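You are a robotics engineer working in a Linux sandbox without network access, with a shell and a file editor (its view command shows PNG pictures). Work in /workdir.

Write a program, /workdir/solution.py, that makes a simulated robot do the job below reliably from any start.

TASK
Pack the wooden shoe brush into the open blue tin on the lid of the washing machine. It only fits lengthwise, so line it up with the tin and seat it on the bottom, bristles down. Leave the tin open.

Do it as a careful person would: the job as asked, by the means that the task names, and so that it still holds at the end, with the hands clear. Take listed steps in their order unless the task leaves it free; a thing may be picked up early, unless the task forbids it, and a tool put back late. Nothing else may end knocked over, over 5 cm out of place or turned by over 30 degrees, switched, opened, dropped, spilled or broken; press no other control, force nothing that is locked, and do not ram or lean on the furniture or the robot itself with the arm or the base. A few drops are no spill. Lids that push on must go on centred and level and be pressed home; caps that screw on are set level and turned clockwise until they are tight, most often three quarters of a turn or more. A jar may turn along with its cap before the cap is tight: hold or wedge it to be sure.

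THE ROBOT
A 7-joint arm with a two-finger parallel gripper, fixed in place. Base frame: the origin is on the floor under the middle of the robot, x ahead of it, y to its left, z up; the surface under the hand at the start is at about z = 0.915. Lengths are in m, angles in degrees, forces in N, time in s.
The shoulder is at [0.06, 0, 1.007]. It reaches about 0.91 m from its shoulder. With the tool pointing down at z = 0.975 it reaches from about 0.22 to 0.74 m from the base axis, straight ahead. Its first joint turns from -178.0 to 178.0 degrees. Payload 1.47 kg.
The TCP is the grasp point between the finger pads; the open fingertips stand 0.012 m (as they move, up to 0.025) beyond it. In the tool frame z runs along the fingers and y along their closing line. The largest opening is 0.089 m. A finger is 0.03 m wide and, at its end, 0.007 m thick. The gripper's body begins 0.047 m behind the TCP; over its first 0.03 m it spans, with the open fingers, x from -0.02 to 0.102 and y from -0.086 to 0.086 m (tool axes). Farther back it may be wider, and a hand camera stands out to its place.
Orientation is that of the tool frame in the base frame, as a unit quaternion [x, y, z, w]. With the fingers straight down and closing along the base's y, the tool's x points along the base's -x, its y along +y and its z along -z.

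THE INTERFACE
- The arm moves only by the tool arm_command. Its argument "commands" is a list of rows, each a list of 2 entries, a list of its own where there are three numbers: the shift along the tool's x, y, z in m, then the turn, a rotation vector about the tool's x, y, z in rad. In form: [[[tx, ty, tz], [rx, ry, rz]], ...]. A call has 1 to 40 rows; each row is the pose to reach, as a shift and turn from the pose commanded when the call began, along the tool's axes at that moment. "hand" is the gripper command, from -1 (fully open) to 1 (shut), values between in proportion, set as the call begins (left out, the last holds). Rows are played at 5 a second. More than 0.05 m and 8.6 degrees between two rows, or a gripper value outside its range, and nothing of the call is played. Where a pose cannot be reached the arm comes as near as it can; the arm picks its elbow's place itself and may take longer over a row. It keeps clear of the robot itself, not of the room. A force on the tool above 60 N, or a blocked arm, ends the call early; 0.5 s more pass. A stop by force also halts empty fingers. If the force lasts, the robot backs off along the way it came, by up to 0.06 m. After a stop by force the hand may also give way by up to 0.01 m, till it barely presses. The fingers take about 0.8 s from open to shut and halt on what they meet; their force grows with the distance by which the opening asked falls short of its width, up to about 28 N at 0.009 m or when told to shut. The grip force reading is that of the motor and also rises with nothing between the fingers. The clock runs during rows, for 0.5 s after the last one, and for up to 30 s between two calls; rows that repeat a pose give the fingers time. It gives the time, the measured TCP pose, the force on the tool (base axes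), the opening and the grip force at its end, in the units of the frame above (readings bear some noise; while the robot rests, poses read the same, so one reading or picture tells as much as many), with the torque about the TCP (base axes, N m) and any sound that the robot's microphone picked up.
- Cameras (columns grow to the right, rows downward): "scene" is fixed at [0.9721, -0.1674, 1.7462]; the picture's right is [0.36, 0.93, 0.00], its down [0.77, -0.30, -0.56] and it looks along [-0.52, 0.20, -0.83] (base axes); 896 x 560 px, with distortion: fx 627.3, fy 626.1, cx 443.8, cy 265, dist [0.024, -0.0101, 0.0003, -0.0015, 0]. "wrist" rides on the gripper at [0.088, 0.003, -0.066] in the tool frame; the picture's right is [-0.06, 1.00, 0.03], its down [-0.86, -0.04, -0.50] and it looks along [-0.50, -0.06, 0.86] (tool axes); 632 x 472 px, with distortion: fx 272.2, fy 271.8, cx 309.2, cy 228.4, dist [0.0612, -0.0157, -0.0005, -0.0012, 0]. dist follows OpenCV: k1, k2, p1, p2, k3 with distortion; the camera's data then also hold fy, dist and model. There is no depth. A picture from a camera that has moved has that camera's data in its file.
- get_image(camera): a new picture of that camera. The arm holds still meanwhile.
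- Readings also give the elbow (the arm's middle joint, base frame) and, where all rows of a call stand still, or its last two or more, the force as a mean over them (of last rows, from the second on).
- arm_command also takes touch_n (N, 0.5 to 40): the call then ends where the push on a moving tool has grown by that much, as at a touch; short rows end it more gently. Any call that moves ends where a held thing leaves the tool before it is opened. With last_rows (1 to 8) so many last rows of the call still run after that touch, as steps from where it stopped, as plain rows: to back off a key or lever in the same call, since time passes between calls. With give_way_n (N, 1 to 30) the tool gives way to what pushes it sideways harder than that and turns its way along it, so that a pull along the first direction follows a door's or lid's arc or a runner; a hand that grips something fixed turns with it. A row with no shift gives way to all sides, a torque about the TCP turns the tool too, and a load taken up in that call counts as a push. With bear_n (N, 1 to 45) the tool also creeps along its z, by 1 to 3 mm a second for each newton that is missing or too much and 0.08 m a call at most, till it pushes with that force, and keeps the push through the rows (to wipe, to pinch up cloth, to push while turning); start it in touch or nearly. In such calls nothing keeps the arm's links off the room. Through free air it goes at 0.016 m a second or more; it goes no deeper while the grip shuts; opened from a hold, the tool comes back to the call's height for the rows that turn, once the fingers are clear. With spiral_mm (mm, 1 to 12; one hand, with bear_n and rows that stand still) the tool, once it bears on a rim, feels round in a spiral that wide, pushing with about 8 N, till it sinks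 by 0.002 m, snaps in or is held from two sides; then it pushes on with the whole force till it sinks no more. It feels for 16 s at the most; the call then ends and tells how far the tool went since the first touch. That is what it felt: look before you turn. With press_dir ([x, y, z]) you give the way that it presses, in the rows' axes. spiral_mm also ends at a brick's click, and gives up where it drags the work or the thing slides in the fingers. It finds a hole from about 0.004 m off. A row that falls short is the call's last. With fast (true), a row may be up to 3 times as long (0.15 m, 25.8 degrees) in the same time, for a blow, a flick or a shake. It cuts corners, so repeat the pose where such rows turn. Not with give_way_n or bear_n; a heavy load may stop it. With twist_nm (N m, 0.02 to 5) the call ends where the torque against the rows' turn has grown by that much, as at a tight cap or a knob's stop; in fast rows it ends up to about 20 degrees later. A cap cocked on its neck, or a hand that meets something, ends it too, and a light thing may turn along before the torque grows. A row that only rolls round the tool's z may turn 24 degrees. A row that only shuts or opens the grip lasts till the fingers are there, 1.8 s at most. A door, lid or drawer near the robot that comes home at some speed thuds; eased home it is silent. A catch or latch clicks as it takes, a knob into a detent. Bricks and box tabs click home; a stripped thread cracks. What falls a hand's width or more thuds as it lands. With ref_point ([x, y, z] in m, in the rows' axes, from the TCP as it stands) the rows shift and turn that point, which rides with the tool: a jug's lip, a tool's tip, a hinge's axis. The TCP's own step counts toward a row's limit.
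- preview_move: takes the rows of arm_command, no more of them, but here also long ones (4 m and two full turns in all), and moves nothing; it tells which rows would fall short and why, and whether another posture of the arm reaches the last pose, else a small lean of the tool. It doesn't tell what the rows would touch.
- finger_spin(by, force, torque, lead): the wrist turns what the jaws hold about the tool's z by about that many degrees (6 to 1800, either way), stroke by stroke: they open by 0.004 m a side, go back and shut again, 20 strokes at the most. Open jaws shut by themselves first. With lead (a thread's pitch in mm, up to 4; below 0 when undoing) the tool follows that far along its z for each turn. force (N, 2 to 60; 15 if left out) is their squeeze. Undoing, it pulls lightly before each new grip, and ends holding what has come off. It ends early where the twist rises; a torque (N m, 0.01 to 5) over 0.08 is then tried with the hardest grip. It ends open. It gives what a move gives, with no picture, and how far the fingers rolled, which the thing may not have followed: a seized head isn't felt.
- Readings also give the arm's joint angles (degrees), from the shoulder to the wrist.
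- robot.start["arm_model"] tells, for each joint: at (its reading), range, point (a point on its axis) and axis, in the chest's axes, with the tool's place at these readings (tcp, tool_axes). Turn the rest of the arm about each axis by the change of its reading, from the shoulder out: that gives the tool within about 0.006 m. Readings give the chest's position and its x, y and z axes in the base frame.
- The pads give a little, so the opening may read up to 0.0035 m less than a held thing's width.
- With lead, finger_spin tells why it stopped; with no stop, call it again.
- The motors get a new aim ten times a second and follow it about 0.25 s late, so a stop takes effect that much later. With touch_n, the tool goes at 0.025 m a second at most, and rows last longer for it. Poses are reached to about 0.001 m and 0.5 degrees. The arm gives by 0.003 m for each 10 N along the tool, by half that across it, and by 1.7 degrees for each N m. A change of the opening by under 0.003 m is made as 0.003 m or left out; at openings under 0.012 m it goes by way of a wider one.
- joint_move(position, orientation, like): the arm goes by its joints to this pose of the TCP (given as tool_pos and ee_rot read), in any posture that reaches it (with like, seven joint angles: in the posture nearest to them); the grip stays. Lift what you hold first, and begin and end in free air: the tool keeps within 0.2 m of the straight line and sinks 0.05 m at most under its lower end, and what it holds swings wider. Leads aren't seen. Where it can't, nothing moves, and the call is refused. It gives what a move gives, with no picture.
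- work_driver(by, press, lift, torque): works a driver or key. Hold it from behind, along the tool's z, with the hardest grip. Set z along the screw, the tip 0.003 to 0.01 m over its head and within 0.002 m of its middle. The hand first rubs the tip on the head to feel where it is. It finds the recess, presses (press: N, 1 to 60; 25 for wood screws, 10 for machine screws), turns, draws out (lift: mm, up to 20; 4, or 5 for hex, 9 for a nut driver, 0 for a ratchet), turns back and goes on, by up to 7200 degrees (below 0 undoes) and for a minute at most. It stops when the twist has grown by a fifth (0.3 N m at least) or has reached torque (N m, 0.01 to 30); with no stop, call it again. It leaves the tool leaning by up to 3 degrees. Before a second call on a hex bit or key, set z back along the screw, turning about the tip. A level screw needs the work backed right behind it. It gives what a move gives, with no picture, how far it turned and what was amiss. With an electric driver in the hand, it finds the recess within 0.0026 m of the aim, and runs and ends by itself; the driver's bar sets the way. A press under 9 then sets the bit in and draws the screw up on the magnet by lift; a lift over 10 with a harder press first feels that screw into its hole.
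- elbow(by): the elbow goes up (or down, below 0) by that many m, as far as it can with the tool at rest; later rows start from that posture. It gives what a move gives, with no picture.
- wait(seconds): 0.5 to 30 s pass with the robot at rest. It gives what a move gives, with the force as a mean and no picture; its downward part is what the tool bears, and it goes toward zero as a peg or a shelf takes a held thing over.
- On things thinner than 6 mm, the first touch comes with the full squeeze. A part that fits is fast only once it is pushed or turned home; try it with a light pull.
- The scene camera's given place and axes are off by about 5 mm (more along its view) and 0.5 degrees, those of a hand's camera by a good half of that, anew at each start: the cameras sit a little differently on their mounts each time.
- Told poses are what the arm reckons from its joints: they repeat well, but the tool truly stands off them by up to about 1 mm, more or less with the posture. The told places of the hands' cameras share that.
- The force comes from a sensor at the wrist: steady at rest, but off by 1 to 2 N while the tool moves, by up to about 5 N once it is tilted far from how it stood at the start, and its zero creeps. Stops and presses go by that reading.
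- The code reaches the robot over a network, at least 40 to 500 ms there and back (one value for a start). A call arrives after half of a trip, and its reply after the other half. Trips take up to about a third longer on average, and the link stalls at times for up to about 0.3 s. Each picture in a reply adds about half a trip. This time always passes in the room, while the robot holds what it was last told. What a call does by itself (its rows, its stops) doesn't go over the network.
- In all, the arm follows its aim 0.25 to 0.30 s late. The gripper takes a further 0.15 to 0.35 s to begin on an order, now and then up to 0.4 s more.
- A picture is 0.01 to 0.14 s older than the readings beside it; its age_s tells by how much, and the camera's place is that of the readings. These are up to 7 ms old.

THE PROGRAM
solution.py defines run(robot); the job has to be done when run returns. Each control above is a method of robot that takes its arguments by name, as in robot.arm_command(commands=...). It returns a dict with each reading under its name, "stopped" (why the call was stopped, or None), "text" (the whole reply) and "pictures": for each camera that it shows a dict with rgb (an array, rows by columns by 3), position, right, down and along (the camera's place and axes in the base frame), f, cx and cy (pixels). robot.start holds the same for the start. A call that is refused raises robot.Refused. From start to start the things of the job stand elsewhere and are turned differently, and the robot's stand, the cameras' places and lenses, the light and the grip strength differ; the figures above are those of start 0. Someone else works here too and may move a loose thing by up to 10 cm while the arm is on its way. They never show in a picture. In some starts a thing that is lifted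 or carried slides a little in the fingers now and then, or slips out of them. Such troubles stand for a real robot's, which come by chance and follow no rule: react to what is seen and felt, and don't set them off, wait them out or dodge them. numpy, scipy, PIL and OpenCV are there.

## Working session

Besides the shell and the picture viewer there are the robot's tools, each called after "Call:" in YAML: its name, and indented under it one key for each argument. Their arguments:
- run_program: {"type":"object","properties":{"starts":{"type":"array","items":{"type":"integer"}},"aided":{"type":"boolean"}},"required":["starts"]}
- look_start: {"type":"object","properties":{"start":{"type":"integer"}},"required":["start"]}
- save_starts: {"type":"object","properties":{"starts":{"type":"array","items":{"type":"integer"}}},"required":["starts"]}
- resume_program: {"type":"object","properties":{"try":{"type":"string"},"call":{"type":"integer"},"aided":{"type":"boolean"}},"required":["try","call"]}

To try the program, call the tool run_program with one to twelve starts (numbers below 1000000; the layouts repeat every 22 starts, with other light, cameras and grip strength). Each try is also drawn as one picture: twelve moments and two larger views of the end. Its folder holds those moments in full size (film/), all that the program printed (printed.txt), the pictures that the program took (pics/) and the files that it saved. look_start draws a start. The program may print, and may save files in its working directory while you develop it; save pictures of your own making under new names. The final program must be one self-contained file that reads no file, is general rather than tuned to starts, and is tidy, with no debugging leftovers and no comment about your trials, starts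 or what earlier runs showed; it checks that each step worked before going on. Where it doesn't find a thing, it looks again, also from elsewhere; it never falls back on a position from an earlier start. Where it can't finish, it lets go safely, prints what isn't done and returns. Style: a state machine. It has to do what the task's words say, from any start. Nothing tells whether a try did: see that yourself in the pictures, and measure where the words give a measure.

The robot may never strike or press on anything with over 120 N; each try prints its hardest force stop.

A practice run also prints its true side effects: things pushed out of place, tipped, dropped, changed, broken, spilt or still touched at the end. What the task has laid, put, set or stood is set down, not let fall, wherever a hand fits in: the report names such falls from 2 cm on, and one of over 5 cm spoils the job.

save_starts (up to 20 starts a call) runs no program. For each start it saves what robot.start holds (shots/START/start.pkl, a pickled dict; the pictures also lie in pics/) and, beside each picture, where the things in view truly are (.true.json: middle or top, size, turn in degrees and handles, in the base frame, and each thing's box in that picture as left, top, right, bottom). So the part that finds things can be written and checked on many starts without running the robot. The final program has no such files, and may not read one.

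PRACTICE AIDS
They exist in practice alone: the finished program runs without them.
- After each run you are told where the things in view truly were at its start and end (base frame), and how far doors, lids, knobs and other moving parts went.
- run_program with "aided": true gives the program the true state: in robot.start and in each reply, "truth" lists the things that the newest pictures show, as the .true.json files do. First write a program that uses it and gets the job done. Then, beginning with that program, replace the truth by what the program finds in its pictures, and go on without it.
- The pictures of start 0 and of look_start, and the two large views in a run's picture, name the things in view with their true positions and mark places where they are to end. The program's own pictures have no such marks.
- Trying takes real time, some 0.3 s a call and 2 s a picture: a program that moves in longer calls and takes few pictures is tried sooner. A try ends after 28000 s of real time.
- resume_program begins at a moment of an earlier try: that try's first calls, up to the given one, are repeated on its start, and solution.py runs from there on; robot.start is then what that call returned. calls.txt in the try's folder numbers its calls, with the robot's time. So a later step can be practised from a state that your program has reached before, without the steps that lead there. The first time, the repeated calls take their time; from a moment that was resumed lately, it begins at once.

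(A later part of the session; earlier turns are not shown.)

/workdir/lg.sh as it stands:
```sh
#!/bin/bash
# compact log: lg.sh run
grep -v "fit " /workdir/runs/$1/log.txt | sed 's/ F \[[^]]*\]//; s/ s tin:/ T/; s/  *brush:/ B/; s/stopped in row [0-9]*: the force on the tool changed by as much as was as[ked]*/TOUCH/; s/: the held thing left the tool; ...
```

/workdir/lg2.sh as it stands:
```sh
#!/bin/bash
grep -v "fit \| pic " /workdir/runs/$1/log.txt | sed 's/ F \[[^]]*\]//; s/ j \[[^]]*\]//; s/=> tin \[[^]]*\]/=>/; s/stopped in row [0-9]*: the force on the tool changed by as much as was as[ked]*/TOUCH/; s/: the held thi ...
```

Call:
run_program:
  starts: [114,115,116,117,118,119,120,121,122,123,124,125]

```text
start 114: the program ran to its end; ended at 57 s after 33 calls; force stops 0; side effects: none; picture: runs/022_start114/film.png
truly, at the start (base frame, m): shoe brush middle [0.686, 0.12, 0.939], turned -127.0 degrees; laces tin top [0.532, 0.029, 0.921], turned 138.0 degrees; lint bin lid middle [0.223, -0.449, 1.185], turned to -0.0 degrees (shut 0.0, open 88.0); laces tin lid middle [0.491, -0.017, 1.026], turned to 110.0 degrees (shut 0.0, open 110.0); laces tin middle [0.532, 0.029, 0.949], turned 138.0 degrees; laundry pod middle [0.636, -0.358, 1.418], turned -165.0 degrees
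truly, at the end (base frame, m): shoe brush middle [0.531, 0.027, 0.943], turned 137.0 degrees; laces tin top [0.532, 0.029, 0.921], turned 138.0 degrees; laces tin lid middle [0.491, -0.017, 1.026], turned to 110.0 degrees (shut 0.0, open 110.0); laces tin middle [0.532, 0.029, 0.949], turned 138.0 degrees; washer lid middle [0.665, -0.002, 0.913], turned to -0.0 degrees (shut 0.0, open 100.0); open polish tin middle [0.762, -0.048, 0.926], turned 5.0 degrees
truly, parts that move: lint bin lid turns from 0 (shut) to 88 (open) degrees: -0 at the start, -0 to -0 on the way, -0 at the end; laces tin lid turns from 0 (shut) to 110 (open) degrees: 110 at the start, 110 to 110 on the way, 110 at the end; washer lid turns from 0 (shut) to 100 (open) degrees: -0 at the start, -0 to -0 on the way, -0 at the end; washer cycle dial turns from 0 (shut) to 275 (open) degrees: 0 at the start, 0 to 0 on the way, 0 at the end; washer start button slides from 0 (shut) to 4 (open) mm: -0 at the start, -0 to -0 on the way, -0 at the end
Done: the brush lies in the open tin, bristles down.
T B A G L C align insert release verify t=56

start 115: the program ran to its end; ended at 61 s after 33 calls; force stops 0; side effects: none; picture: runs/022_start115/film.png
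truly, at the start (base frame, m): shoe brush middle [0.786, 0.175, 0.946], turned 28.0 degrees; laces tin lid middle [0.521, -0.072, 1.033], turned to 110.0 degrees (shut 0.0, open 110.0); laces tin middle [0.582, -0.086, 0.956], turned 77.0 degrees; washer lid middle [0.703, -0.025, 0.921], turned to -0.0 degrees (shut 0.0, open 100.0)
truly, at the end (base frame, m): shoe brush middle [0.578, -0.086, 0.95], turned 76.0 degrees; laces tin top [0.582, -0.086, 0.928], turned 77.0 degrees; laces tin lid middle [0.522, -0.072, 1.033], turned to 110.0 degrees (shut 0.0, open 110.0); laces tin middle [0.582, -0.086, 0.956], turned 77.0 degrees; washer lid middle [0.703, -0.025, 0.921], turned to -0.0 degrees (shut 0.0, open 100.0); open polish tin middle [0.798, -0.076, 0.934], turned 2.0 degrees
truly, parts that move: laces tin lid turns from 0 (shut) to 110 (open) degrees: 110 at the start, 110 to 110 on the way, 110 at the end; washer lid turns from 0 (shut) to 100 (open) degrees: -0 at the start, -0 to -0 on the way, -0 at the end; lint bin lid turns from 0 (shut) to 88 (open) degrees: -0 at the start, -0 to -0 on the way, -0 at the end; washer temperature knob turns from 0 (shut) to 120 (open) degrees: 0 at the start, 0 to 0 on the way, 0 at the end; washer load size knob turns from 0 (shut) to 120 (open) degrees: 60 at the start, 60 to 60 on the way, 60 at the end; washer cycle dial turns from 0 (shut) to 275 (open) degrees: 0 at the start, 0 to 0 on the way, 0 at the end; washer start button slides from 0 (shut) to 4 (open) mm: -0 at the start, -0 to -0 on the way, -0 at the end
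Done: the brush lies in the open tin, bristles down.
T B A G L C align insert release verify t=61

start 116: the program ran to its end; ended at 65 s after 32 calls; force stops 0; side effects: none; picture: runs/022_start116/film.png
truly, at the start (base frame, m): shoe brush middle [0.723, 0.155, 0.954], turned -152.0 degrees; laces tin top [0.528, 0.054, 0.936], turned 92.0 degrees; laces tin lid middle [0.466, 0.052, 1.041], turned to 110.0 degrees (shut 0.0, open 110.0); laces tin middle [0.528, 0.054, 0.964], turned 92.0 degrees; washer lid middle [0.65, -0.043, 0.929], turned to -0.0 degrees (shut 0.0, open 100.0)
truly, at the end (base frame, m): shoe brush middle [0.528, 0.053, 0.958], turned -88.0 degrees; laces tin top [0.53, 0.054, 0.936], turned 91.0 degrees; laces tin lid middle [0.468, 0.052, 1.041], turned to 110.0 degrees (shut 0.0, open 110.0); laces tin middle [0.53, 0.054, 0.964], turned 91.0 degrees; washer lid middle [0.65, -0.043, 0.929], turned to -0.0 degrees (shut 0.0, open 100.0); open polish tin middle [0.742, -0.017, 0.941], turned 1.0 degrees
truly, parts that move: laces tin lid turns from 0 (shut) to 110 (open) degrees: 110 at the start, 110 to 110 on the way, 110 at the end; washer lid turns from 0 (shut) to 100 (open) degrees: -0 at the start, -0 to -0 on the way, -0 at the end; washer load size knob turns from 0 (shut) to 120 (open) degrees: 60 at the start, 60 to 60 on the way, 60 at the end; washer cycle dial turns from 0 (shut) to 275 (open) degrees: 0 at the start, 0 to 0 on the way, 0 at the end; washer start button slides from 0 (shut) to 4 (open) mm: -0 at the start, -0 to -0 on the way, -0 at the end
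Done: the brush lies in the open tin, bristles down.
T B A G L C align insert release verify t=65

start 117: the program ran to its end; ended at 50 s after 32 calls; force stops 0; side effects: none; picture: runs/022_start117/film.png
truly, at the start (base frame, m): shoe brush middle [0.681, 0.145, 0.951], turned -131.0 degrees; laces tin top [0.506, -0.144, 0.933], turned 124.0 degrees; laces tin lid middle [0.455, -0.179, 1.038], turned to 110.0 degrees (shut 0.0, open 110.0); laces tin middle [0.506, -0.144, 0.961], turned 124.0 degrees; washer lid middle [0.702, -0.016, 0.926], turned to -0.0 degrees (shut 0.0, open 100.0)
truly, at the end (base frame, m): shoe brush middle [0.503, -0.146, 0.955], turned 125.0 degrees; laces tin top [0.507, -0.144, 0.933], turned 125.0 degrees; laces tin lid middle [0.456, -0.179, 1.038], turned to 110.0 degrees (shut 0.0, open 110.0); laces tin middle [0.507, -0.144, 0.961], turned 125.0 degrees; washer lid middle [0.702, -0.016, 0.926], turned to -0.0 degrees (shut 0.0, open 100.0); lint bin lid middle [0.239, -0.44, 1.197], turned to -0.0 degrees (shut 0.0, open 88.0); open polish tin middle [0.802, -0.2, 0.938], turned 2.0 degrees
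truly, parts that move: laces tin lid turns from 0 (shut) to 110 (open) degrees: 110 at the start, 110 to 110 on the way, 110 at the end; washer lid turns from 0 (shut) to 100 (open) degrees: -0 at the start, -0 to -0 on the way, -0 at the end; lint bin lid turns from 0 (shut) to 88 (open) degrees: -0 at the start, -0 to -0 on the way, -0 at the end
Done: the brush lies in the open tin, bristles down.
T B A G L C align insert release verify t=50

start 118: the program ran to its end; ended at 54 s after 31 calls; force stops 0; side effects: none; picture: runs/022_start118/film.png
truly, at the start (base frame, m): shoe brush middle [0.804, -0.022, 0.957], turned -180.0 degrees; laces tin top [0.516, 0.036, 0.939], turned -38.0 degrees; laces tin lid middle [0.554, 0.084, 1.043], turned to 110.0 degrees (shut 0.0, open 110.0); laces tin middle [0.516, 0.036, 0.967], turned -38.0 degrees
truly, at the end (base frame, m): shoe brush middle [0.518, 0.038, 0.961], turned 142.0 degrees; laces tin top [0.516, 0.036, 0.939], turned -38.0 degrees; laces tin lid middle [0.554, 0.084, 1.043], turned to 110.0 degrees (shut 0.0, open 110.0); laces tin middle [0.516, 0.036, 0.967], turned -38.0 degrees; washer lid middle [0.703, -0.093, 0.931], turned to -0.0 degrees (shut 0.0, open 100.0); open polish tin middle [0.795, -0.116, 0.944], turned -1.0 degrees
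truly, parts that move: laces tin lid turns from 0 (shut) to 110 (open) degrees: 110 at the start, 110 to 110 on the way, 110 at the end; washer lid turns from 0 (shut) to 100 (open) degrees: -0 at the start, -0 to -0 on the way, -0 at the end; washer temperature knob turns from 0 (shut) to 120 (open) degrees: 0 at the start, 0 to 0 on the way, 0 at the end; dryer timer dial turns from 0 (shut) to 280 (open) degrees: -0 at the start, -0 to -0 on the way, -0 at the end
Done: the brush lies in the open tin, bristles down.
T B A G L C align insert release verify t=54

start 119: the program ran to its end; ended at 85 s after 49 calls; force stops 0; side effects: none; picture: runs/022_start119/film.png
truly, at the start (base frame, m): shoe brush middle [0.515, -0.053, 0.951], turned 117.0 degrees; laces tin top [0.572, -0.228, 0.933], turned -44.0 degrees; laces tin lid middle [0.615, -0.183, 1.038], turned to 110.0 degrees (shut 0.0, open 110.0); laces tin middle [0.572, -0.228, 0.961], turned -44.0 degrees; open polish tin middle [0.703, -0.235, 0.938], turned -2.0 degrees
truly, at the end (base frame, m): shoe brush middle [0.577, -0.224, 0.955], turned 137.0 degrees; laces tin top [0.573, -0.229, 0.933], turned -44.0 degrees; laces tin lid middle [0.616, -0.184, 1.038], turned to 110.0 degrees (shut 0.0, open 110.0); laces tin middle [0.573, -0.229, 0.961], turned -44.0 degrees; open polish tin middle [0.703, -0.235, 0.938], turned -2.0 degrees; washer lid middle [0.708, -0.136, 0.925], turned to -0.0 degrees (shut 0.0, open 100.0)
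truly, parts that move: laces tin lid turns from 0 (shut) to 110 (open) degrees: 110 at the start, 110 to 110 on the way, 110 at the end; washer lid turns from 0 (shut) to 100 (open) degrees: -0 at the start, -0 to -0 on the way, -0 at the end
Done: the brush lies in the open tin, bristles down.
T B A G L !Slipped R T B A G L C align insert release verify t=84

start 120: the program ran to its end; ended at 51 s after 33 calls; force stops 0; side effects: none; picture: runs/022_start120/film.png
truly, at the start (base frame, m): shoe brush middle [0.619, -0.037, 0.946], turned 133.0 degrees; laces tin top [0.617, -0.235, 0.928], turned 106.0 degrees; laces tin lid middle [0.557, -0.253, 1.033], turned to 110.0 degrees (shut 0.0, open 110.0); lint bin lid middle [0.238, -0.488, 1.192], turned to -0.0 degrees (shut 0.0, open 88.0); laces tin middle [0.617, -0.235, 0.956], turned 106.0 degrees; washer lid middle [0.694, -0.055, 0.92], turned to -0.0 degrees (shut 0.0, open 100.0)
truly, at the end (base frame, m): shoe brush middle [0.611, -0.236, 0.95], turned 107.0 degrees; laces tin top [0.617, -0.235, 0.928], turned 106.0 degrees; laces tin lid middle [0.557, -0.253, 1.033], turned to 110.0 degrees (shut 0.0, open 110.0); laces tin middle [0.617, -0.235, 0.956], turned 106.0 degrees; washer lid middle [0.694, -0.055, 0.92], turned to -0.0 degrees (shut 0.0, open 100.0); open polish tin middle [0.825, -0.148, 0.933], turned 3.0 degrees
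truly, parts that move: laces tin lid turns from 0 (shut) to 110 (open) degrees: 110 at the start, 110 to 110 on the way, 110 at the end; lint bin lid turns from 0 (shut) to 88 (open) degrees: -0 at the start, -0 to -0 on the way, -0 at the end; washer lid turns from 0 (shut) to 100 (open) degrees: -0 at the start, -0 to -0 on the way, -0 at the end
Done: the brush lies in the open tin, bristles down.
T B A G L C align insert release verify t=51

start 121: the program ran to its end; ended at 59 s after 32 calls; force stops 0; side effects: none; picture: runs/022_start121/film.png
truly, at the start (base frame, m): shoe brush middle [0.741, 0.078, 0.944], turned -141.0 degrees; laces tin top [0.485, -0.21, 0.926], turned -2.0 degrees; laces tin lid middle [0.487, -0.148, 1.031], turned to 110.0 degrees (shut 0.0, open 110.0); laces tin middle [0.485, -0.21, 0.954], turned -2.0 degrees; washer lid middle [0.644, -0.118, 0.919], turned to -0.0 degrees (shut 0.0, open 100.0)
truly, at the end (base frame, m): shoe brush middle [0.485, -0.207, 0.948], turned 178.0 degrees; laces tin top [0.486, -0.211, 0.926], turned -2.0 degrees; laces tin lid middle [0.488, -0.149, 1.031], turned to 110.0 degrees (shut 0.0, open 110.0); laces tin middle [0.486, -0.211, 0.954], turned -2.0 degrees; open polish tin middle [0.62, -0.218, 0.931], turned 0.0 degrees; washer lid middle [0.644, -0.118, 0.919], turned to -0.0 degrees (shut 0.0, open 100.0)
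truly, parts that move: laces tin lid turns from 0 (shut) to 110 (open) degrees: 110 at the start, 110 to 110 on the way, 110 at the end; washer lid turns from 0 (shut) to 100 (open) degrees: -0 at the start, -0 to -0 on the way, -0 at the end; washer temperature knob turns from 0 (shut) to 120 (open) degrees: 0 at the start, 0 to 0 on the way, 0 at the end; washer load size knob turns from 0 (shut) to 120 (open) degrees: 60 at the start, 60 to 60 on the way, 60 at the end; washer cycle dial turns from 0 (shut) to 275 (open) degrees: 0 at the start, 0 to 0 on the way, 0 at the end; dryer timer dial turns from 0 (shut) to 280 (open) degrees: -0 at the start, -0 to -0 on the way, -0 at the end
Done: the brush lies in the open tin, bristles down.
T B A G L C align insert release verify t=58

start 122: the program ran to its end; ended at 66 s after 42 calls; force stops 0; side effects: none; picture: runs/022_start122/film.png
truly, at the start (base frame, m): shoe brush middle [0.698, 0.164, 0.945], turned -151.0 degrees; laces tin top [0.579, -0.084, 0.927], turned -45.0 degrees
truly, at the end (base frame, m): shoe brush middle [0.582, -0.081, 0.949], turned 135.0 degrees; laces tin top [0.579, -0.084, 0.927], turned -45.0 degrees; laces tin lid middle [0.623, -0.04, 1.032], turned to 110.0 degrees (shut 0.0, open 110.0); laces tin middle [0.579, -0.084, 0.955], turned -45.0 degrees; washer lid middle [0.702, 0.003, 0.92], turned to -0.0 degrees (shut 0.0, open 100.0)
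truly, parts that move: laces tin lid turns from 0 (shut) to 110 (open) degrees: 110 at the start, 110 to 110 on the way, 110 at the end; washer lid turns from 0 (shut) to 100 (open) degrees: -0 at the start, -0 to -0 on the way, -0 at the end
Done: the brush lies in the open tin, bristles down.
T B A B A G L C align C align insert release verify t=66

start 123: the program ran to its end; ended at 96 s after 50 calls; force stops 0; side effects: none; picture: runs/022_start123/film.png
truly, at the start (base frame, m): shoe brush middle [0.896, -0.113, 0.94], turned -12.0 degrees; laces tin top [0.523, -0.284, 0.922], turned -57.0 degrees; laces tin lid middle [0.575, -0.25, 1.027], turned to 110.0 degrees (shut 0.0, open 110.0); laces tin middle [0.523, -0.284, 0.95], turned -57.0 degrees; washer lid middle [0.696, -0.098, 0.915], turned to -0.0 degrees (shut 0.0, open 100.0); open polish tin middle [0.735, -0.2, 0.927], turned -3.0 degrees
truly, at the end (base frame, m): shoe brush middle [0.526, -0.283, 0.944], turned -57.0 degrees; laces tin top [0.523, -0.285, 0.922], turned -57.0 degrees; laces tin lid middle [0.575, -0.251, 1.027], turned to 110.0 degrees (shut 0.0, open 110.0); laces tin middle [0.523, -0.285, 0.95], turned -57.0 degrees; open polish tin middle [0.735, -0.2, 0.927], turned -3.0 degrees; washer lid middle [0.696, -0.098, 0.915], turned to -0.0 degrees (shut 0.0, open 100.0); lint bin lid middle [0.194, -0.476, 1.187], turned to -0.0 degrees (shut 0.0, open 88.0)
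truly, parts that move: laces tin lid turns from 0 (shut) to 110 (open) degrees: 110 at the start, 110 to 110 on the way, 110 at the end; washer lid turns from 0 (shut) to 100 (open) degrees: -0 at the start, -0 to -0 on the way, -0 at the end; washer cycle dial turns from 0 (shut) to 275 (open) degrees: 0 at the start, 0 to 0 on the way, 0 at the end; washer load size knob turns from 0 (shut) to 120 (open) degrees: 60 at the start, 60 to 60 on the way, 60 at the end; washer start button slides from 0 (shut) to 4 (open) mm: -0 at the start, -0 to -0 on the way, -0 at the end; lint bin lid turns from 0 (shut) to 88 (open) degrees: -0 at the start, -0 to -0 on the way, -0 at the end
Done: the brush lies in the open tin, bristles down.
T B A G L C park B A G L C align insert release verify t=96

start 124: the program ran to its end; ended at 101 s after 61 calls; force stops 0; side effects: none; picture: runs/022_start124/film.png
truly, at the start (base frame, m): shoe brush middle [0.822, 0.012, 0.944], turned -74.0 degrees; laces tin lid middle [0.666, -0.07, 1.03], turned to 110.0 degrees (shut 0.0, open 110.0)
truly, at the end (base frame, m): shoe brush middle [0.672, -0.009, 0.948], turned -5.0 degrees; laces tin top [0.672, -0.008, 0.926], turned 175.0 degrees; laces tin lid middle [0.666, -0.069, 1.03], turned to 110.0 degrees (shut 0.0, open 110.0); laces tin middle [0.672, -0.008, 0.954], turned 175.0 degrees; washer lid middle [0.72, -0.135, 0.918], turned to -0.0 degrees (shut 0.0, open 100.0); open polish tin middle [0.816, -0.112, 0.931], turned -6.0 degrees; washer load size knob middle [1.045, -0.039, 1.021], turned to 60.0 degrees (shut 0.0, open 120.0)
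truly, parts that move: laces tin lid turns from 0 (shut) to 110 (open) degrees: 110 at the start, 110 to 110 on the way, 110 at the end; washer lid turns from 0 (shut) to 100 (open) degrees: -0 at the start, -0 to -0 on the way, -0 at the end; washer cycle dial turns from 0 (shut) to 275 (open) degrees: 0 at the start, 0 to 0 on the way, 0 at the end; washer load size knob turns from 0 (shut) to 120 (open) degrees: 60 at the start, 60 to 60 on the way, 60 at the end; washer temperature knob turns from 0 (shut) to 120 (open) degrees: 0 at the start, 0 to 0 on the way, 0 at the end
Done: the brush lies in the open tin, bristles down.
T B A B A G L C park B A G L C align insert release verify t=100

start 125: the program ran to its end; ended at 84 s after 49 calls; force stops 0; side effects: none; picture: runs/022_start125/film.png
truly, at the start (base frame, m): shoe brush middle [0.87, -0.123, 0.95], turned 41.0 degrees; laces tin top [0.515, 0.113, 0.932], turned 118.0 degrees; laces tin lid middle [0.46, 0.084, 1.037], turned to 110.0 degrees (shut 0.0, open 110.0); dryer sheet middle [0.505, -0.45, 1.42], its own corners [[0.441, -0.507, 1.42], [0.571, -0.503, 1.42], [0.568, -0.393, 1.42], [0.438, -0.397, 1.42]], 100% lying open; washer lid middle [0.701, -0.086, 0.925], turned to -0.0 degrees (shut 0.0, open 100.0); laces tin middle [0.515, 0.113, 0.96], turned 118.0 degrees; laundry pod middle [0.625, -0.435, 1.438], turned 8.0 degrees; open polish tin middle [0.787, -0.239, 0.937], turned -2.0 degrees; laundry pod middle [0.685, -0.448, 1.429], turned 48.0 degrees
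truly, at the end (base frame, m): shoe brush middle [0.512, 0.112, 0.954], turned -62.0 degrees; laces tin top [0.515, 0.113, 0.932], turned 118.0 degrees; laces tin lid middle [0.46, 0.084, 1.037], turned to 110.0 degrees (shut 0.0, open 110.0); laces tin middle [0.515, 0.113, 0.96], turned 118.0 degrees; washer lid middle [0.701, -0.086, 0.925], turned to -0.0 degrees (shut 0.0, open 100.0)
truly, parts that move: laces tin lid turns from 0 (shut) to 110 (open) degrees: 110 at the start, 110 to 110 on the way, 110 at the end; washer lid turns from 0 (shut) to 100 (open) degrees: -0 at the start, -0 to -0 on the way, -0 at the end; washer cycle dial turns from 0 (shut) to 275 (open) degrees: 0 at the start, 0 to 0 on the way, 0 at the end; washer load size knob turns from 0 (shut) to 120 (open) degrees: 60 at the start, 60 to 60 on the way, 60 at the end; washer temperature knob turns from 0 (shut) to 120 (open) degrees: 0 at the start, 0 to 0 on the way, 0 at the end; washer start button slides from 0 (shut) to 4 (open) mm: -0 at the start, -0 to -0 on the way, -0 at the end
Done: the brush lies in the open tin, bristles down.
T B A G L C park B A G L C align insert release verify t=84
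```

View /workdir/runs/022_start124/film.png

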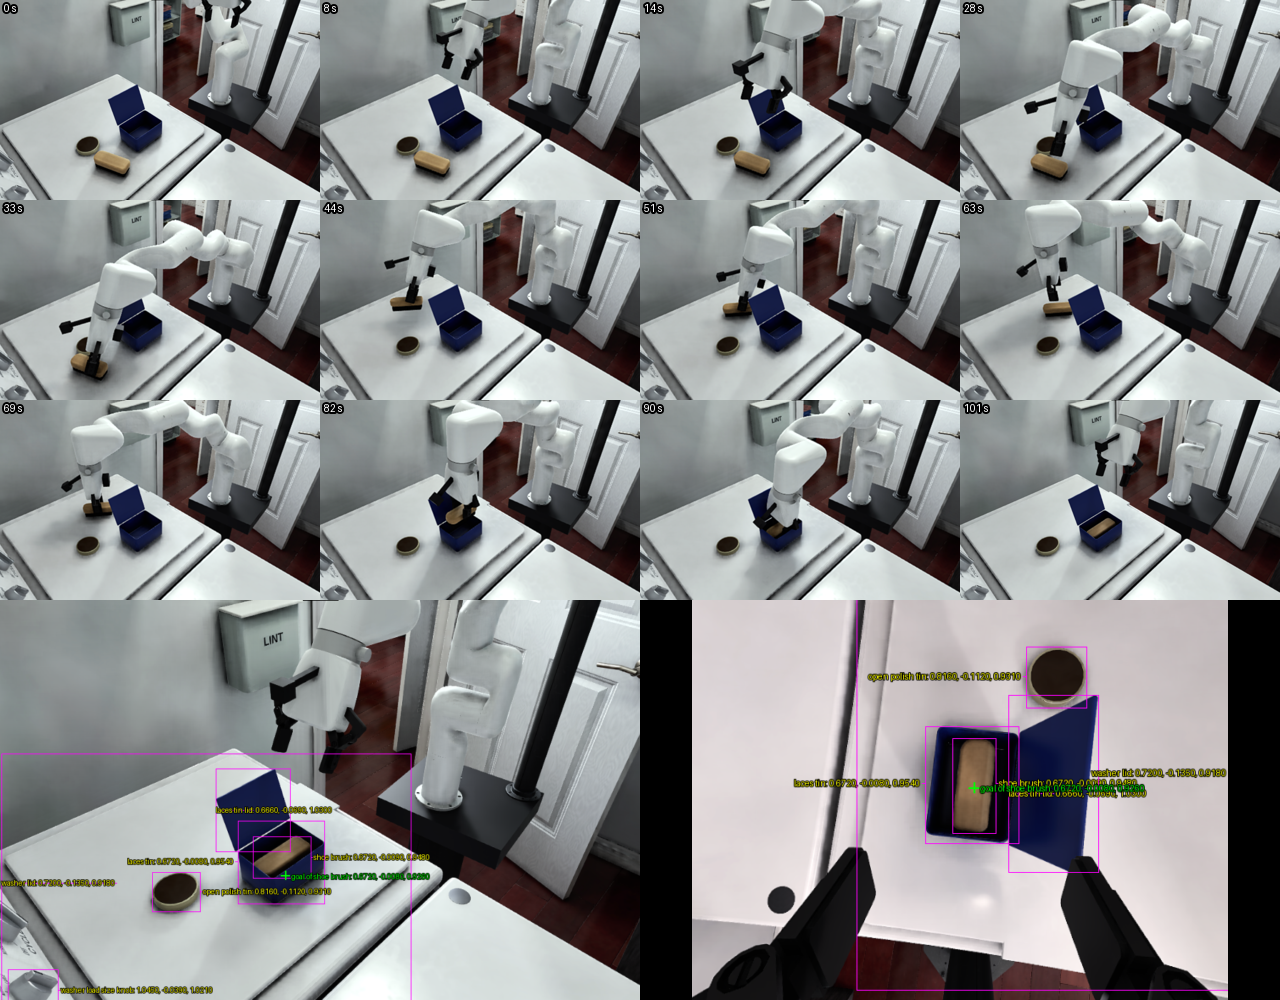

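```bash
cd /workdir && ./lg.sh 022_start119 | sed -n 1,40p
```

```text
prepare
1 t1 2r {hand: -1.0} [0.3502 -0.2390 1.1816 y180.0 t0.0] w 0.0889  
4 t6 0r  [0.4398 -0.0000 1.1949 y-0.0 t30.1] w 0.0889  
find_tin
5 t9 10r  [0.5259 -0.2715 1.1356 y-30.2 t29.9] w 0.0889  
7 t12 5r  [0.5206 -0.1430 1.1343 y-17.4 t30.0] w 0.0889  
find_brush
9 t14 4r  [0.4622 -0.0485 1.1395 y-6.4 t29.9] w 0.0889  
approach
11 t18 9r  [0.5060 -0.0365 1.0369 y-63.2 t4.8] w 0.0889  
12 t19 2r {hand: -1.0} [0.5062 -0.0362 1.0370 y-63.0 t4.8] w 0.0889  
grasp
14 t24 15r {touch_n: 4} [0.5088 -0.0390 0.9788 y-63.0 t4.8] w 0.0889  
16 t27 2r {hand: 1.0} [0.5084 -0.0387 0.9798 y-62.7 t5.2] w 0.042  
lift
17 t29 5r  [0.5086 -0.0391 1.0099 y-62.7 t5.2] w 0.0234 stopped in row 5 SLIP  
18 t30 2r {hand: 1.0} [0.5086 -0.0391 1.0098 y-62.7 t5.1] w 0.0  
EXC Slipped()
recover
19 t33 10r {touch_n: 8} [0.5085 -0.0392 1.0586 y-62.7 t5.1] w 0.0  
find_tin
20 t35 9r  [0.5197 -0.2672 1.1387 y-30.1 t30.1] w 0.0  
21 t37 2r {hand: -1.0} [0.5194 -0.2674 1.1387 y-30.3 t30.1] w 0.0889  
23 t40 5r  [0.5135 -0.1394 1.1389 y-17.2 t30.1] w 0.0889  
find_brush
25 t42 4r  [0.4543 -0.0447 1.1400 y-6.0 t29.9] w 0.0889  
approach
27 t46 9r  [0.5061 -0.0348 1.0378 y-62.7 t4.8] w 0.0889  
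28 t47 2r {hand: -1.0} [0.5060 -0.0350 1.0380 y-62.6 t4.8] w 0.0889  
grasp
30 t52 15r {touch_n: 4} [0.5093 -0.0390 0.9797 y-62.6 t4.8] w 0.0889  
32 t55 2r {hand: 1.0} [0.5092 -0.0390 0.9798 y-62.6 t4.8] w 0.042  
lift
33 t57 5r  [0.5086 -0.0389 1.0142 y-62.7 t4.8] w 0.042  
carry
35 t59 2r  [0.4906 -0.0351 1.0140 y-62.6 t4.8] w 0.042  
36 t61 5r  [0.4896 -0.1050 1.0646 y-63.1 t5.0] w 0.042  
37 t63 5r  [0.5254 -0.1746 1.0639 y-62.5 t4.7] w 0.042  
38 t64 4r  [0.5594 -0.2215 1.0625 y-44.0 t6.3] w 0.042  
align
```

Call:
run_program:
  starts: [126,127,128,129,130,131,132,133,134,135,136,137]

```text
start 126: the program ran to its end; ended at 56 s after 35 calls; force stops 0; side effects: none; picture: runs/023_start126/film.png
truly, at the start (base frame, m): shoe brush middle [0.732, 0.06, 0.951], turned 76.0 degrees; laces tin top [0.589, -0.194, 0.933], turned 174.0 degrees
truly, at the end (base frame, m): shoe brush middle [0.59, -0.197, 0.955], turned -4.0 degrees; laces tin top [0.589, -0.194, 0.933], turned 174.0 degrees; laces tin lid middle [0.582, -0.256, 1.038], turned to 110.0 degrees (shut 0.0, open 110.0); laces tin middle [0.589, -0.194, 0.961], turned 174.0 degrees; washer lid middle [0.646, -0.119, 0.926], turned to -0.0 degrees (shut 0.0, open 100.0); open polish tin middle [0.825, -0.219, 0.938], turned 0.0 degrees; washer cycle dial middle [0.952, -0.14, 1.011], turned to 0.0 degrees (shut 0.0, open 275.0)
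truly, parts that move: laces tin lid turns from 0 (shut) to 110 (open) degrees: 110 at the start, 110 to 110 on the way, 110 at the end; washer lid turns from 0 (shut) to 100 (open) degrees: -0 at the start, -0 to -0 on the way, -0 at the end; washer cycle dial turns from 0 (shut) to 275 (open) degrees: 0 at the start, 0 to 0 on the way, 0 at the end; washer start button slides from 0 (shut) to 4 (open) mm: -0 at the start, -0 to -0 on the way, -0 at the end; washer load size knob turns from 0 (shut) to 120 (open) degrees: 60 at the start, 60 to 60 on the way, 60 at the end; washer temperature knob turns from 0 (shut) to 120 (open) degrees: 0 at the start, 0 to 0 on the way, 0 at the end
Done: the brush lies in the open tin, bristles down.
T B A G L C align C align insert release verify t=56

start 127: the program ran to its end; ended at 97 s after 48 calls; force stops 0; side effects: none; picture: runs/023_start127/film.png
truly, at the start (base frame, m): shoe brush middle [0.837, 0.054, 0.955], turned -52.0 degrees; laces tin top [0.517, 0.075, 0.937], turned 179.0 degrees; laces tin lid middle [0.516, 0.013, 1.042], turned to 110.0 degrees (shut 0.0, open 110.0); laces tin middle [0.517, 0.075, 0.965], turned 179.0 degrees
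truly, at the end (base frame, m): shoe brush middle [0.518, 0.074, 0.959], turned -1.0 degrees; laces tin top [0.517, 0.076, 0.937], turned 179.0 degrees; laces tin lid middle [0.516, 0.014, 1.042], turned to 110.0 degrees (shut 0.0, open 110.0); laces tin middle [0.517, 0.076, 0.965], turned 179.0 degrees; washer lid middle [0.683, -0.111, 0.93], turned to -0.0 degrees (shut 0.0, open 100.0); open polish tin middle [0.779, -0.076, 0.942], turned -4.0 degrees
truly, parts that move: laces tin lid turns from 0 (shut) to 110 (open) degrees: 110 at the start, 110 to 110 on the way, 110 at the end; washer lid turns from 0 (shut) to 100 (open) degrees: -0 at the start, -0 to -0 on the way, -0 at the end; washer load size knob turns from 0 (shut) to 120 (open) degrees: 60 at the start, 60 to 60 on the way, 60 at the end; washer temperature knob turns from 0 (shut) to 120 (open) degrees: 0 at the start, 0 to 0 on the way, 0 at the end; washer cycle dial turns from 0 (shut) to 275 (open) degrees: 0 at the start, 0 to 0 on the way, 0 at the end; washer start button slides from 0 (shut) to 4 (open) mm: -0 at the start, -0 to -0 on the way, -0 at the end; dryer timer dial turns from 0 (shut) to 280 (open) degrees: -0 at the start, -0 to -0 on the way, -0 at the end
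Done: the brush lies in the open tin, bristles down.
T B A G L C park B A G L C align insert release verify t=97

start 128: the program ran to its end; ended at 82 s after 48 calls; force stops 0; side effects: none; picture: runs/023_start128/film.png
truly, at the start (base frame, m): shoe brush middle [0.899, 0.036, 0.956], turned -47.0 degrees; laces tin top [0.603, -0.145, 0.938], turned 165.0 degrees; laces tin lid middle [0.588, -0.205, 1.043], turned to 110.0 degrees (shut 0.0, open 110.0); laces tin middle [0.603, -0.145, 0.966], turned 165.0 degrees
truly, at the end (base frame, m): shoe brush middle [0.603, -0.149, 0.96], turned -15.0 degrees; laces tin top [0.603, -0.145, 0.938], turned 165.0 degrees; laces tin lid middle [0.588, -0.205, 1.043], turned to 110.0 degrees (shut 0.0, open 110.0); laces tin middle [0.603, -0.145, 0.966], turned 165.0 degrees; washer lid middle [0.693, -0.102, 0.931], turned to -0.0 degrees (shut 0.0, open 100.0); open polish tin middle [0.788, -0.082, 0.943], turned -4.0 degrees
truly, parts that move: laces tin lid turns from 0 (shut) to 110 (open) degrees: 110 at the start, 110 to 110 on the way, 110 at the end; washer lid turns from 0 (shut) to 100 (open) degrees: -0 at the start, -0 to -0 on the way, -0 at the end; washer load size knob turns from 0 (shut) to 120 (open) degrees: 60 at the start, 60 to 60 on the way, 60 at the end; washer temperature knob turns from 0 (shut) to 120 (open) degrees: 0 at the start, 0 to 0 on the way, 0 at the end; dryer timer dial turns from 0 (shut) to 280 (open) degrees: -0 at the start, -0 to -0 on the way, -0 at the end; washer cycle dial turns from 0 (shut) to 275 (open) degrees: 0 at the start, 0 to 0 on the way, 0 at the end
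Done: the brush lies in the open tin, bristles down.
T B A G L C park B A G L C align insert release verify t=81

start 129: the program ran to its end; ended at 70 s after 41 calls; force stops 0; side effects: none; picture: runs/023_start129/film.png
truly, at the start (base frame, m): shoe brush middle [0.698, 0.003, 0.956], turned -88.0 degrees; laces tin top [0.438, -0.029, 0.938], turned 173.0 degrees; laces tin lid middle [0.431, -0.091, 1.043], turned to 110.0 degrees (shut 0.0, open 110.0); laces tin middle [0.438, -0.029, 0.966], turned 173.0 degrees
truly, at the end (base frame, m): shoe brush middle [0.438, -0.032, 0.96], turned -6.0 degrees; laces tin top [0.438, -0.029, 0.938], turned 173.0 degrees; laces tin lid middle [0.431, -0.091, 1.043], turned to 110.0 degrees (shut 0.0, open 110.0); laces tin middle [0.438, -0.029, 0.966], turned 173.0 degrees; washer lid middle [0.641, -0.04, 0.931], turned to -0.0 degrees (shut 0.0, open 100.0)
truly, parts that move: laces tin lid turns from 0 (shut) to 110 (open) degrees: 110 at the start, 110 to 110 on the way, 110 at the end; washer lid turns from 0 (shut) to 100 (open) degrees: -0 at the start, -0 to -0 on the way, -0 at the end; lint bin lid turns from 0 (shut) to 88 (open) degrees: -0 at the start, -0 to -0 on the way, -0 at the end
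Done: the brush lies in the open tin, bristles down.
T B A G B B A G L C align insert release verify t=70

start 130: the program ran to its end; ended at 55 s after 33 calls; force stops 0; side effects: none; picture: runs/023_start130/film.png
truly, at the start (base frame, m): shoe brush middle [0.733, 0.005, 0.945], turned 131.0 degrees; laces tin top [0.53, -0.078, 0.927], turned 59.0 degrees; laces tin lid middle [0.477, -0.046, 1.032], turned to 110.0 degrees (shut 0.0, open 110.0); laces tin middle [0.53, -0.078, 0.955], turned 59.0 degrees
truly, at the end (base frame, m): shoe brush middle [0.527, -0.076, 0.949], turned -121.0 degrees; laces tin top [0.531, -0.078, 0.927], turned 59.0 degrees; laces tin lid middle [0.477, -0.046, 1.032], turned to 110.0 degrees (shut 0.0, open 110.0); laces tin middle [0.531, -0.078, 0.955], turned 59.0 degrees; washer lid middle [0.722, -0.12, 0.92], turned to -0.0 degrees (shut 0.0, open 100.0)
truly, parts that move: laces tin lid turns from 0 (shut) to 110 (open) degrees: 110 at the start, 110 to 110 on the way, 110 at the end; washer lid turns from 0 (shut) to 100 (open) degrees: -0 at the start, -0 to -0 on the way, -0 at the end
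Done: the brush lies in the open tin, bristles down.
T B A G L C align insert release verify t=54

start 131: the program ran to its end; ended at 52 s after 33 calls; force stops 0; side effects: none; picture: runs/023_start131/film.png
truly, at the start (base frame, m): shoe brush middle [0.77, 0.112, 0.949], turned -45.0 degrees; laces tin top [0.517, 0.112, 0.931], turned 64.0 degrees; laces tin lid middle [0.461, 0.14, 1.035], turned to 110.0 degrees (shut 0.0, open 110.0); laces tin middle [0.517, 0.112, 0.959], turned 64.0 degrees
truly, at the end (base frame, m): shoe brush middle [0.513, 0.114, 0.953], turned 64.0 degrees; laces tin top [0.517, 0.112, 0.931], turned 64.0 degrees; laces tin lid middle [0.461, 0.14, 1.035], turned to 110.0 degrees (shut 0.0, open 110.0); laces tin middle [0.517, 0.112, 0.959], turned 64.0 degrees; washer lid middle [0.704, -0.081, 0.923], turned to -0.0 degrees (shut 0.0, open 100.0)
truly, parts that move: laces tin lid turns from 0 (shut) to 110 (open) degrees: 110 at the start, 110 to 110 on the way, 110 at the end; washer lid turns from 0 (shut) to 100 (open) degrees: -0 at the start, -0 to -0 on the way, -0 at the end
Done: the brush lies in the open tin, bristles down.
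T B A G L C align insert release verify t=52

start 132: the program ran to its end; ended at 75 s after 40 calls; force stops 0; side effects: none; picture: runs/023_start132/film.png
truly, at the start (base frame, m): shoe brush middle [0.786, -0.002, 0.949], turned 153.0 degrees; laces tin top [0.466, -0.114, 0.931], turned 138.0 degrees; laces tin lid middle [0.425, -0.16, 1.036], turned to 110.0 degrees (shut 0.0, open 110.0); laces tin middle [0.466, -0.114, 0.959], turned 138.0 degrees; washer lid middle [0.669, -0.061, 0.924], turned to -0.0 degrees (shut 0.0, open 100.0)
truly, at the end (base frame, m): shoe brush middle [0.463, -0.116, 0.953], turned 139.0 degrees; laces tin top [0.468, -0.111, 0.931], turned 138.0 degrees; laces tin lid middle [0.426, -0.157, 1.036], turned to 110.0 degrees (shut 0.0, open 110.0); laces tin middle [0.468, -0.111, 0.959], turned 138.0 degrees; washer lid middle [0.669, -0.061, 0.924], turned to -0.0 degrees (shut 0.0, open 100.0); open polish tin middle [0.757, -0.26, 0.936], turned -1.0 degrees; lint bin lid middle [0.179, -0.455, 1.195], turned to -0.0 degrees (shut 0.0, open 88.0)
truly, parts that move: laces tin lid turns from 0 (shut) to 110 (open) degrees: 110 at the start, 110 to 110 on the way, 110 at the end; washer lid turns from 0 (shut) to 100 (open) degrees: -0 at the start, -0 to -0 on the way, -0 at the end; lint bin lid turns from 0 (shut) to 88 (open) degrees: -0 at the start, -0 to -0 on the way, -0 at the end; washer cycle dial turns from 0 (shut) to 275 (open) degrees: 0 at the start, 0 to 0 on the way, 0 at the end; washer load size knob turns from 0 (shut) to 120 (open) degrees: 60 at the start, 60 to 60 on the way, 60 at the end; washer temperature knob turns from 0 (shut) to 120 (open) degrees: 0 at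 the start, 0 to 0 on the way, 0 at the end; washer start button slides from 0 (shut) to 4 (open) mm: -0 at the start, -0 to -0 on the way, -0 at the end
Done: the brush lies in the open tin, bristles down.
T B A G B A G L C align insert release verify t=74

start 133: the program ran to its end; ended at 124 s after 68 calls; force stops 0; side effects: none; picture: runs/023_start133/film.png
truly, at the start (base frame, m): shoe brush middle [0.856, 0.119, 0.956], turned -144.0 degrees; laces tin top [0.547, 0.142, 0.938], turned 137.0 degrees; laces tin lid middle [0.505, 0.096, 1.042], turned to 110.0 degrees (shut 0.0, open 110.0); laces tin middle [0.547, 0.142, 0.966], turned 137.0 degrees
truly, at the end (base frame, m): shoe brush middle [0.545, 0.139, 0.96], turned 138.0 degrees; laces tin top [0.548, 0.142, 0.938], turned 138.0 degrees; laces tin lid middle [0.506, 0.096, 1.042], turned to 110.0 degrees (shut 0.0, open 110.0); laces tin middle [0.548, 0.142, 0.966], turned 138.0 degrees; washer lid middle [0.666, -0.035, 0.93], turned to -0.0 degrees (shut 0.0, open 100.0); open polish tin middle [0.759, -0.005, 0.943], turned 0.0 degrees
truly, parts that move: laces tin lid turns from 0 (shut) to 110 (open) degrees: 110 at the start, 110 to 110 on the way, 110 at the end; washer lid turns from 0 (shut) to 100 (open) degrees: -0 at the start, -0 to -0 on the way, -0 at the end; washer load size knob turns from 0 (shut) to 120 (open) degrees: 60 at the start, 60 to 60 on the way, 60 at the end; washer temperature knob turns from 0 (shut) to 120 (open) degrees: 0 at the start, 0 to 0 on the way, 0 at the end; dryer timer dial turns from 0 (shut) to 280 (open) degrees: -0 at the start, -0 to -0 on the way, -0 at the end; washer cycle dial turns from 0 (shut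) to 275 (open) degrees: 0 at the start, 0 to 0 on the way, 0 at the end
Done: the brush lies in the open tin, bristles down.
T B A G L C park !Slipped R T B A G L C park B A G L C align insert release verify t=124

start 134: the program ran to its end; ended at 52 s after 31 calls; force stops 0; side effects: none; picture: runs/023_start134/film.png
truly, at the start (base frame, m): shoe brush middle [0.791, 0.026, 0.944], turned -8.0 degrees; laces tin top [0.63, -0.105, 0.926], turned 176.0 degrees; lint bin lid middle [0.191, -0.49, 1.191], turned to -0.0 degrees (shut 0.0, open 88.0); laces tin lid middle [0.626, -0.167, 1.031], turned to 110.0 degrees (shut 0.0, open 110.0); laces tin middle [0.63, -0.105, 0.954], turned 176.0 degrees
truly, at the end (base frame, m): shoe brush middle [0.631, -0.107, 0.948], turned -4.0 degrees; laces tin top [0.63, -0.105, 0.926], turned 176.0 degrees; laces tin lid middle [0.626, -0.167, 1.031], turned to 110.0 degrees (shut 0.0, open 110.0); laces tin middle [0.63, -0.105, 0.954], turned 176.0 degrees; washer lid middle [0.706, -0.129, 0.919], turned to -0.0 degrees (shut 0.0, open 100.0); open polish tin middle [0.798, -0.14, 0.931], turned -5.0 degrees
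truly, parts that move: lint bin lid turns from 0 (shut) to 88 (open) degrees: -0 at the start, -0 to -0 on the way, -0 at the end; laces tin lid turns from 0 (shut) to 110 (open) degrees: 110 at the start, 110 to 110 on the way, 110 at the end; washer lid turns from 0 (shut) to 100 (open) degrees: -0 at the start, -0 to -0 on the way, -0 at the end; washer cycle dial turns from 0 (shut) to 275 (open) degrees: 0 at the start, 0 to 0 on the way, 0 at the end; washer start button slides from 0 (shut) to 4 (open) mm: -0 at the start, -0 to -0 on the way, -0 at the end
Done: the brush lies in the open tin, bristles down.
T B A G L C align insert release verify t=52

start 135: the program ran to its end; ended at 101 s after 55 calls; force stops 0; side effects: none; picture: runs/023_start135/film.png
truly, at the start (base frame, m): shoe brush middle [0.789, 0.117, 0.947], turned 46.0 degrees; laces tin top [0.542, -0.025, 0.929], turned -41.0 degrees; dryer sheet middle [0.537, -0.442, 1.417], its own corners [[0.475, -0.501, 1.417], [0.605, -0.493, 1.417], [0.598, -0.383, 1.417], [0.469, -0.391, 1.417]], 100% lying open; laces tin middle [0.542, -0.025, 0.957], turned -41.0 degrees; laces tin lid middle [0.582, 0.022, 1.034], turned to 110.0 degrees (shut 0.0, open 110.0)
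truly, at the end (base frame, m): shoe brush middle [0.545, -0.023, 0.951], turned -41.0 degrees; laces tin top [0.541, -0.025, 0.929], turned -41.0 degrees; laces tin lid middle [0.582, 0.022, 1.034], turned to 110.0 degrees (shut 0.0, open 110.0); laces tin middle [0.541, -0.025, 0.957], turned -41.0 degrees; washer lid middle [0.72, -0.072, 0.922], turned to -0.0 degrees (shut 0.0, open 100.0); open polish tin middle [0.813, -0.107, 0.934], turned -1.0 degrees
truly, parts that move: laces tin lid turns from 0 (shut) to 110 (open) degrees: 110 at the start, 110 to 110 on the way, 110 at the end; washer lid turns from 0 (shut) to 100 (open) degrees: -0 at the start, -0 to -0 on the way, -0 at the end
Done: the brush lies in the open tin, bristles down.
T B A G L C align C park B A G L C align insert release verify t=100

start 136: the program ran to its end; ended at 113 s after 59 calls; force stops 0; side effects: none; picture: runs/023_start136/film.png
truly, at the start (base frame, m): shoe brush middle [0.686, 0.12, 0.939], turned -127.0 degrees; laces tin top [0.532, 0.029, 0.921], turned 138.0 degrees; laces tin lid middle [0.491, -0.017, 1.026], turned to 110.0 degrees (shut 0.0, open 110.0); laces tin middle [0.532, 0.029, 0.949], turned 138.0 degrees; washer lid middle [0.665, -0.003, 0.913], turned to -0.0 degrees (shut 0.0, open 100.0)
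truly, at the end (base frame, m): shoe brush middle [0.53, 0.025, 0.943], turned 138.0 degrees; laces tin top [0.532, 0.029, 0.921], turned 138.0 degrees; laces tin lid middle [0.491, -0.017, 1.026], turned to 110.0 degrees (shut 0.0, open 110.0); laces tin middle [0.532, 0.029, 0.949], turned 138.0 degrees; washer lid middle [0.665, -0.003, 0.913], turned to -0.0 degrees (shut 0.0, open 100.0); open polish tin middle [0.762, -0.048, 0.926], turned 5.0 degrees
truly, parts that move: laces tin lid turns from 0 (shut) to 110 (open) degrees: 110 at the start, 110 to 110 on the way, 110 at the end; washer lid turns from 0 (shut) to 100 (open) degrees: -0 at the start, -0 to -0 on the way, -0 at the end; washer load size knob turns from 0 (shut) to 120 (open) degrees: 60 at the start, 60 to 60 on the way, 60 at the end; washer temperature knob turns from 0 (shut) to 120 (open) degrees: 0 at the start, 0 to 0 on the way, 0 at the end; washer cycle dial turns from 0 (shut) to 275 (open) degrees: 0 at the start, 0 to 0 on the way, 0 at the end; washer start button slides from 0 (shut) to 4 (open) mm: -0 at the start, -0 to -0 on the way, -0 at the end
Done: the brush lies in the open tin, bristles down.
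T B A G B A G L C !Slipped R T B A G L C align insert release verify t=112

start 137: the program ran to its end; ended at 60 s after 33 calls; force stops 0; side effects: none; picture: runs/023_start137/film.png
truly, at the start (base frame, m): shoe brush middle [0.786, 0.175, 0.946], turned 28.0 degrees; lint bin lid middle [0.24, -0.45, 1.193], turned to -0.0 degrees (shut 0.0, open 88.0); laces tin lid middle [0.521, -0.072, 1.033], turned to 110.0 degrees (shut 0.0, open 110.0); laces tin middle [0.582, -0.086, 0.956], turned 77.0 degrees
truly, at the end (base frame, m): shoe brush middle [0.578, -0.087, 0.95], turned 76.0 degrees; laces tin top [0.583, -0.087, 0.928], turned 77.0 degrees; laces tin lid middle [0.522, -0.072, 1.033], turned to 110.0 degrees (shut 0.0, open 110.0); laces tin middle [0.583, -0.087, 0.956], turned 77.0 degrees; washer lid middle [0.703, -0.025, 0.921], turned to -0.0 degrees (shut 0.0, open 100.0); open polish tin middle [0.798, -0.076, 0.934], turned 2.0 degrees
truly, parts that move: lint bin lid turns from 0 (shut) to 88 (open) degrees: -0 at the start, -0 to -0 on the way, -0 at the end; laces tin lid turns from 0 (shut) to 110 (open) degrees: 110 at the start, 110 to 110 on the way, 110 at the end; washer lid turns from 0 (shut) to 100 (open) degrees: -0 at the start, -0 to -0 on the way, -0 at the end; washer temperature knob turns from 0 (shut) to 120 (open) degrees: 0 at the start, 0 to 0 on the way, 0 at the end; washer load size knob turns from 0 (shut) to 120 (open) degrees: 60 at the start, 60 to 60 on the way, 60 at the end; washer cycle dial turns from 0 (shut) to 275 (open) degrees: 0 at the start, 0 to 0 on the way, 0 at the end; washer start button slides from 0 (shut) to 4 (open) mm: -0 at the start, -0 to -0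 on the way, -0 at the end
Done: the brush lies in the open tin, bristles down.
T B A G L C align insert release verify t=59
```

```bash
cd /workdir && ./lg2.sh 023_start135 | sed -n '/^lift/,/^find_brush/p' | head -30; echo; ./lg2.sh 023_start132 | sed -n '/^lift/,$p' | head -30
```

```text
lift
17 t28 5r  [0.7746 0.1039 1.0089 y45.6 t14.4] w 0.0422  
=>  held [0.0002 -0.0002 0.0551 y0.0 t18.9] 0 carried [0.7845 0.1137 0.9556 y45.4 t4.5]
carry
19 t33 8r  [0.7695 -0.0349 1.0083 y23.4 t13.2] w 0.0422  
20 t36 10r  [0.6301 -0.1050 1.0588 y-42.2 t19.2] w 0.0422  
21 t38 8r  [0.5244 -0.0170 1.0599 y-42.1 t19.5] w 0.0422  
=>  held [0.0002 -0.0002 0.0551 y0.0 t18.9] 0 carried [0.5407 -0.0260 1.0081 y-40.7 t3.8]
align
=>  held [-0.0066 0.0002 0.0610 y0.1 t28.1] 0 carried [0.5373 -0.0230 1.0002 y-40.2 t9.9]
carry
park
23 t41 3r  [0.5607 -0.0349 1.0932 y-44.9 t28.1] w 0.0422  
24 t43 5r  [0.5943 -0.1050 1.0675 y-41.8 t19.6] w 0.0422  
25 t44 3r  [0.5950 -0.1401 1.0423 y-45.0 t28.4] w 0.0422  
26 t46 2r  [0.6036 -0.1438 1.0178 y-44.9 t27.9] w 0.0422  
28 t50 24r {touch_n: 3} [0.6015 -0.1411 0.9893 y-45.0 t36.7] w 0.0422 TOUCH 
29 t52 2r {hand: 1.0} [0.6016 -0.1414 0.9897 y-44.8 t36.4] w 0.0422  
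30 t54 2r {hand: -0.48} [0.6016 -0.1412 0.9894 y-44.8 t36.4] w 0.0659  
31 t56 7r  [0.5770 -0.1150 1.0375 y-44.9 t36.4] w 0.0659  
=>  brush [0.6201 -0.1604 0.9317 y-45.1 t0.1] 0 
find_brush
lift
41 t73 5r  [0.6190 -0.1599 1.0099 y-45.0 t0.1] w 0.0422  
=>  held [-0.0002 -0.0003 0.0482 y-179.9 t0.4] 0 carried [0.6190 -0.1595 0.9617 y134.9 t0.3]
carry
43 t76 4r  [0.6308 -0.1401 1.0585 y-41.0 t3.4] w 0.0422  
44 t78 9r  [0.5392 -0.0281 1.0570 y-40.9 t3.5] w 0.0422  
=>  held [-0.0002 -0.0003 0.0482 y-179.9 t0.4] 0 carried [0.5410 -0.0254 1.0090 y139.0 t3.5]
align

lift
25 t45 5r  [0.8037 0.0485 1.0114 y-27.8 t19.9] w 0.042  
=>  held [-0.0116 0.0010 0.0483 y-179.7 t20.6] 0 carried [0.8082 0.0450 0.9620 y151.9 t0.8]
carry
27 t50 13r  [0.5936 -0.0347 1.0101 y-39.9 t20.7] w 0.042  
28 t52 6r  [0.5247 -0.0704 1.0610 y-39.9 t21.2] w 0.042  
29 t53 4r  [0.4653 -0.1040 1.0595 y-39.9 t20.9] w 0.042  
=>  held [-0.0116 0.0010 0.0483 y-179.7 t20.6] 0 carried [0.4667 -0.1116 1.0104 y138.2 t3.8]
align
=>  held [-0.0098 0.0001 0.0465 y180.0 t19.5] 0 carried [0.4682 -0.1115 1.0127 y138.6 t4.4]
insert
31 t55 2r  [0.4635 -0.1055 1.0577 y-39.9 t20.0] w 0.042  
32 t62 36r {touch_n: 3} [0.4630 -0.1071 0.9833 y-36.8 t23.4] w 0.042 TOUCH 
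33 t64 2r {hand: 1.0} [0.4620 -0.1070 0.9832 y-36.8 t23.4] w 0.042  
=>  held [-0.0109 0.0005 0.0471 y179.9 t18.7] 0 carried [0.4585 -0.1192 0.9365 y138.9 t13.1]
release
35 t66 2r {hand: -0.06} [0.4620 -0.1071 0.9832 y-36.8 t23.4] w 0.0473  
36 t70 16r  [0.4637 -0.1053 1.0579 y-40.1 t19.9] w 0.0473  
=>  brush [0.4585 -0.1192 0.9365 y138.9 t13.1] 0 
verify
38 t72 5r  [0.4260 -0.1025 1.1363 y-15.6 t29.9] w 0.0473  
```

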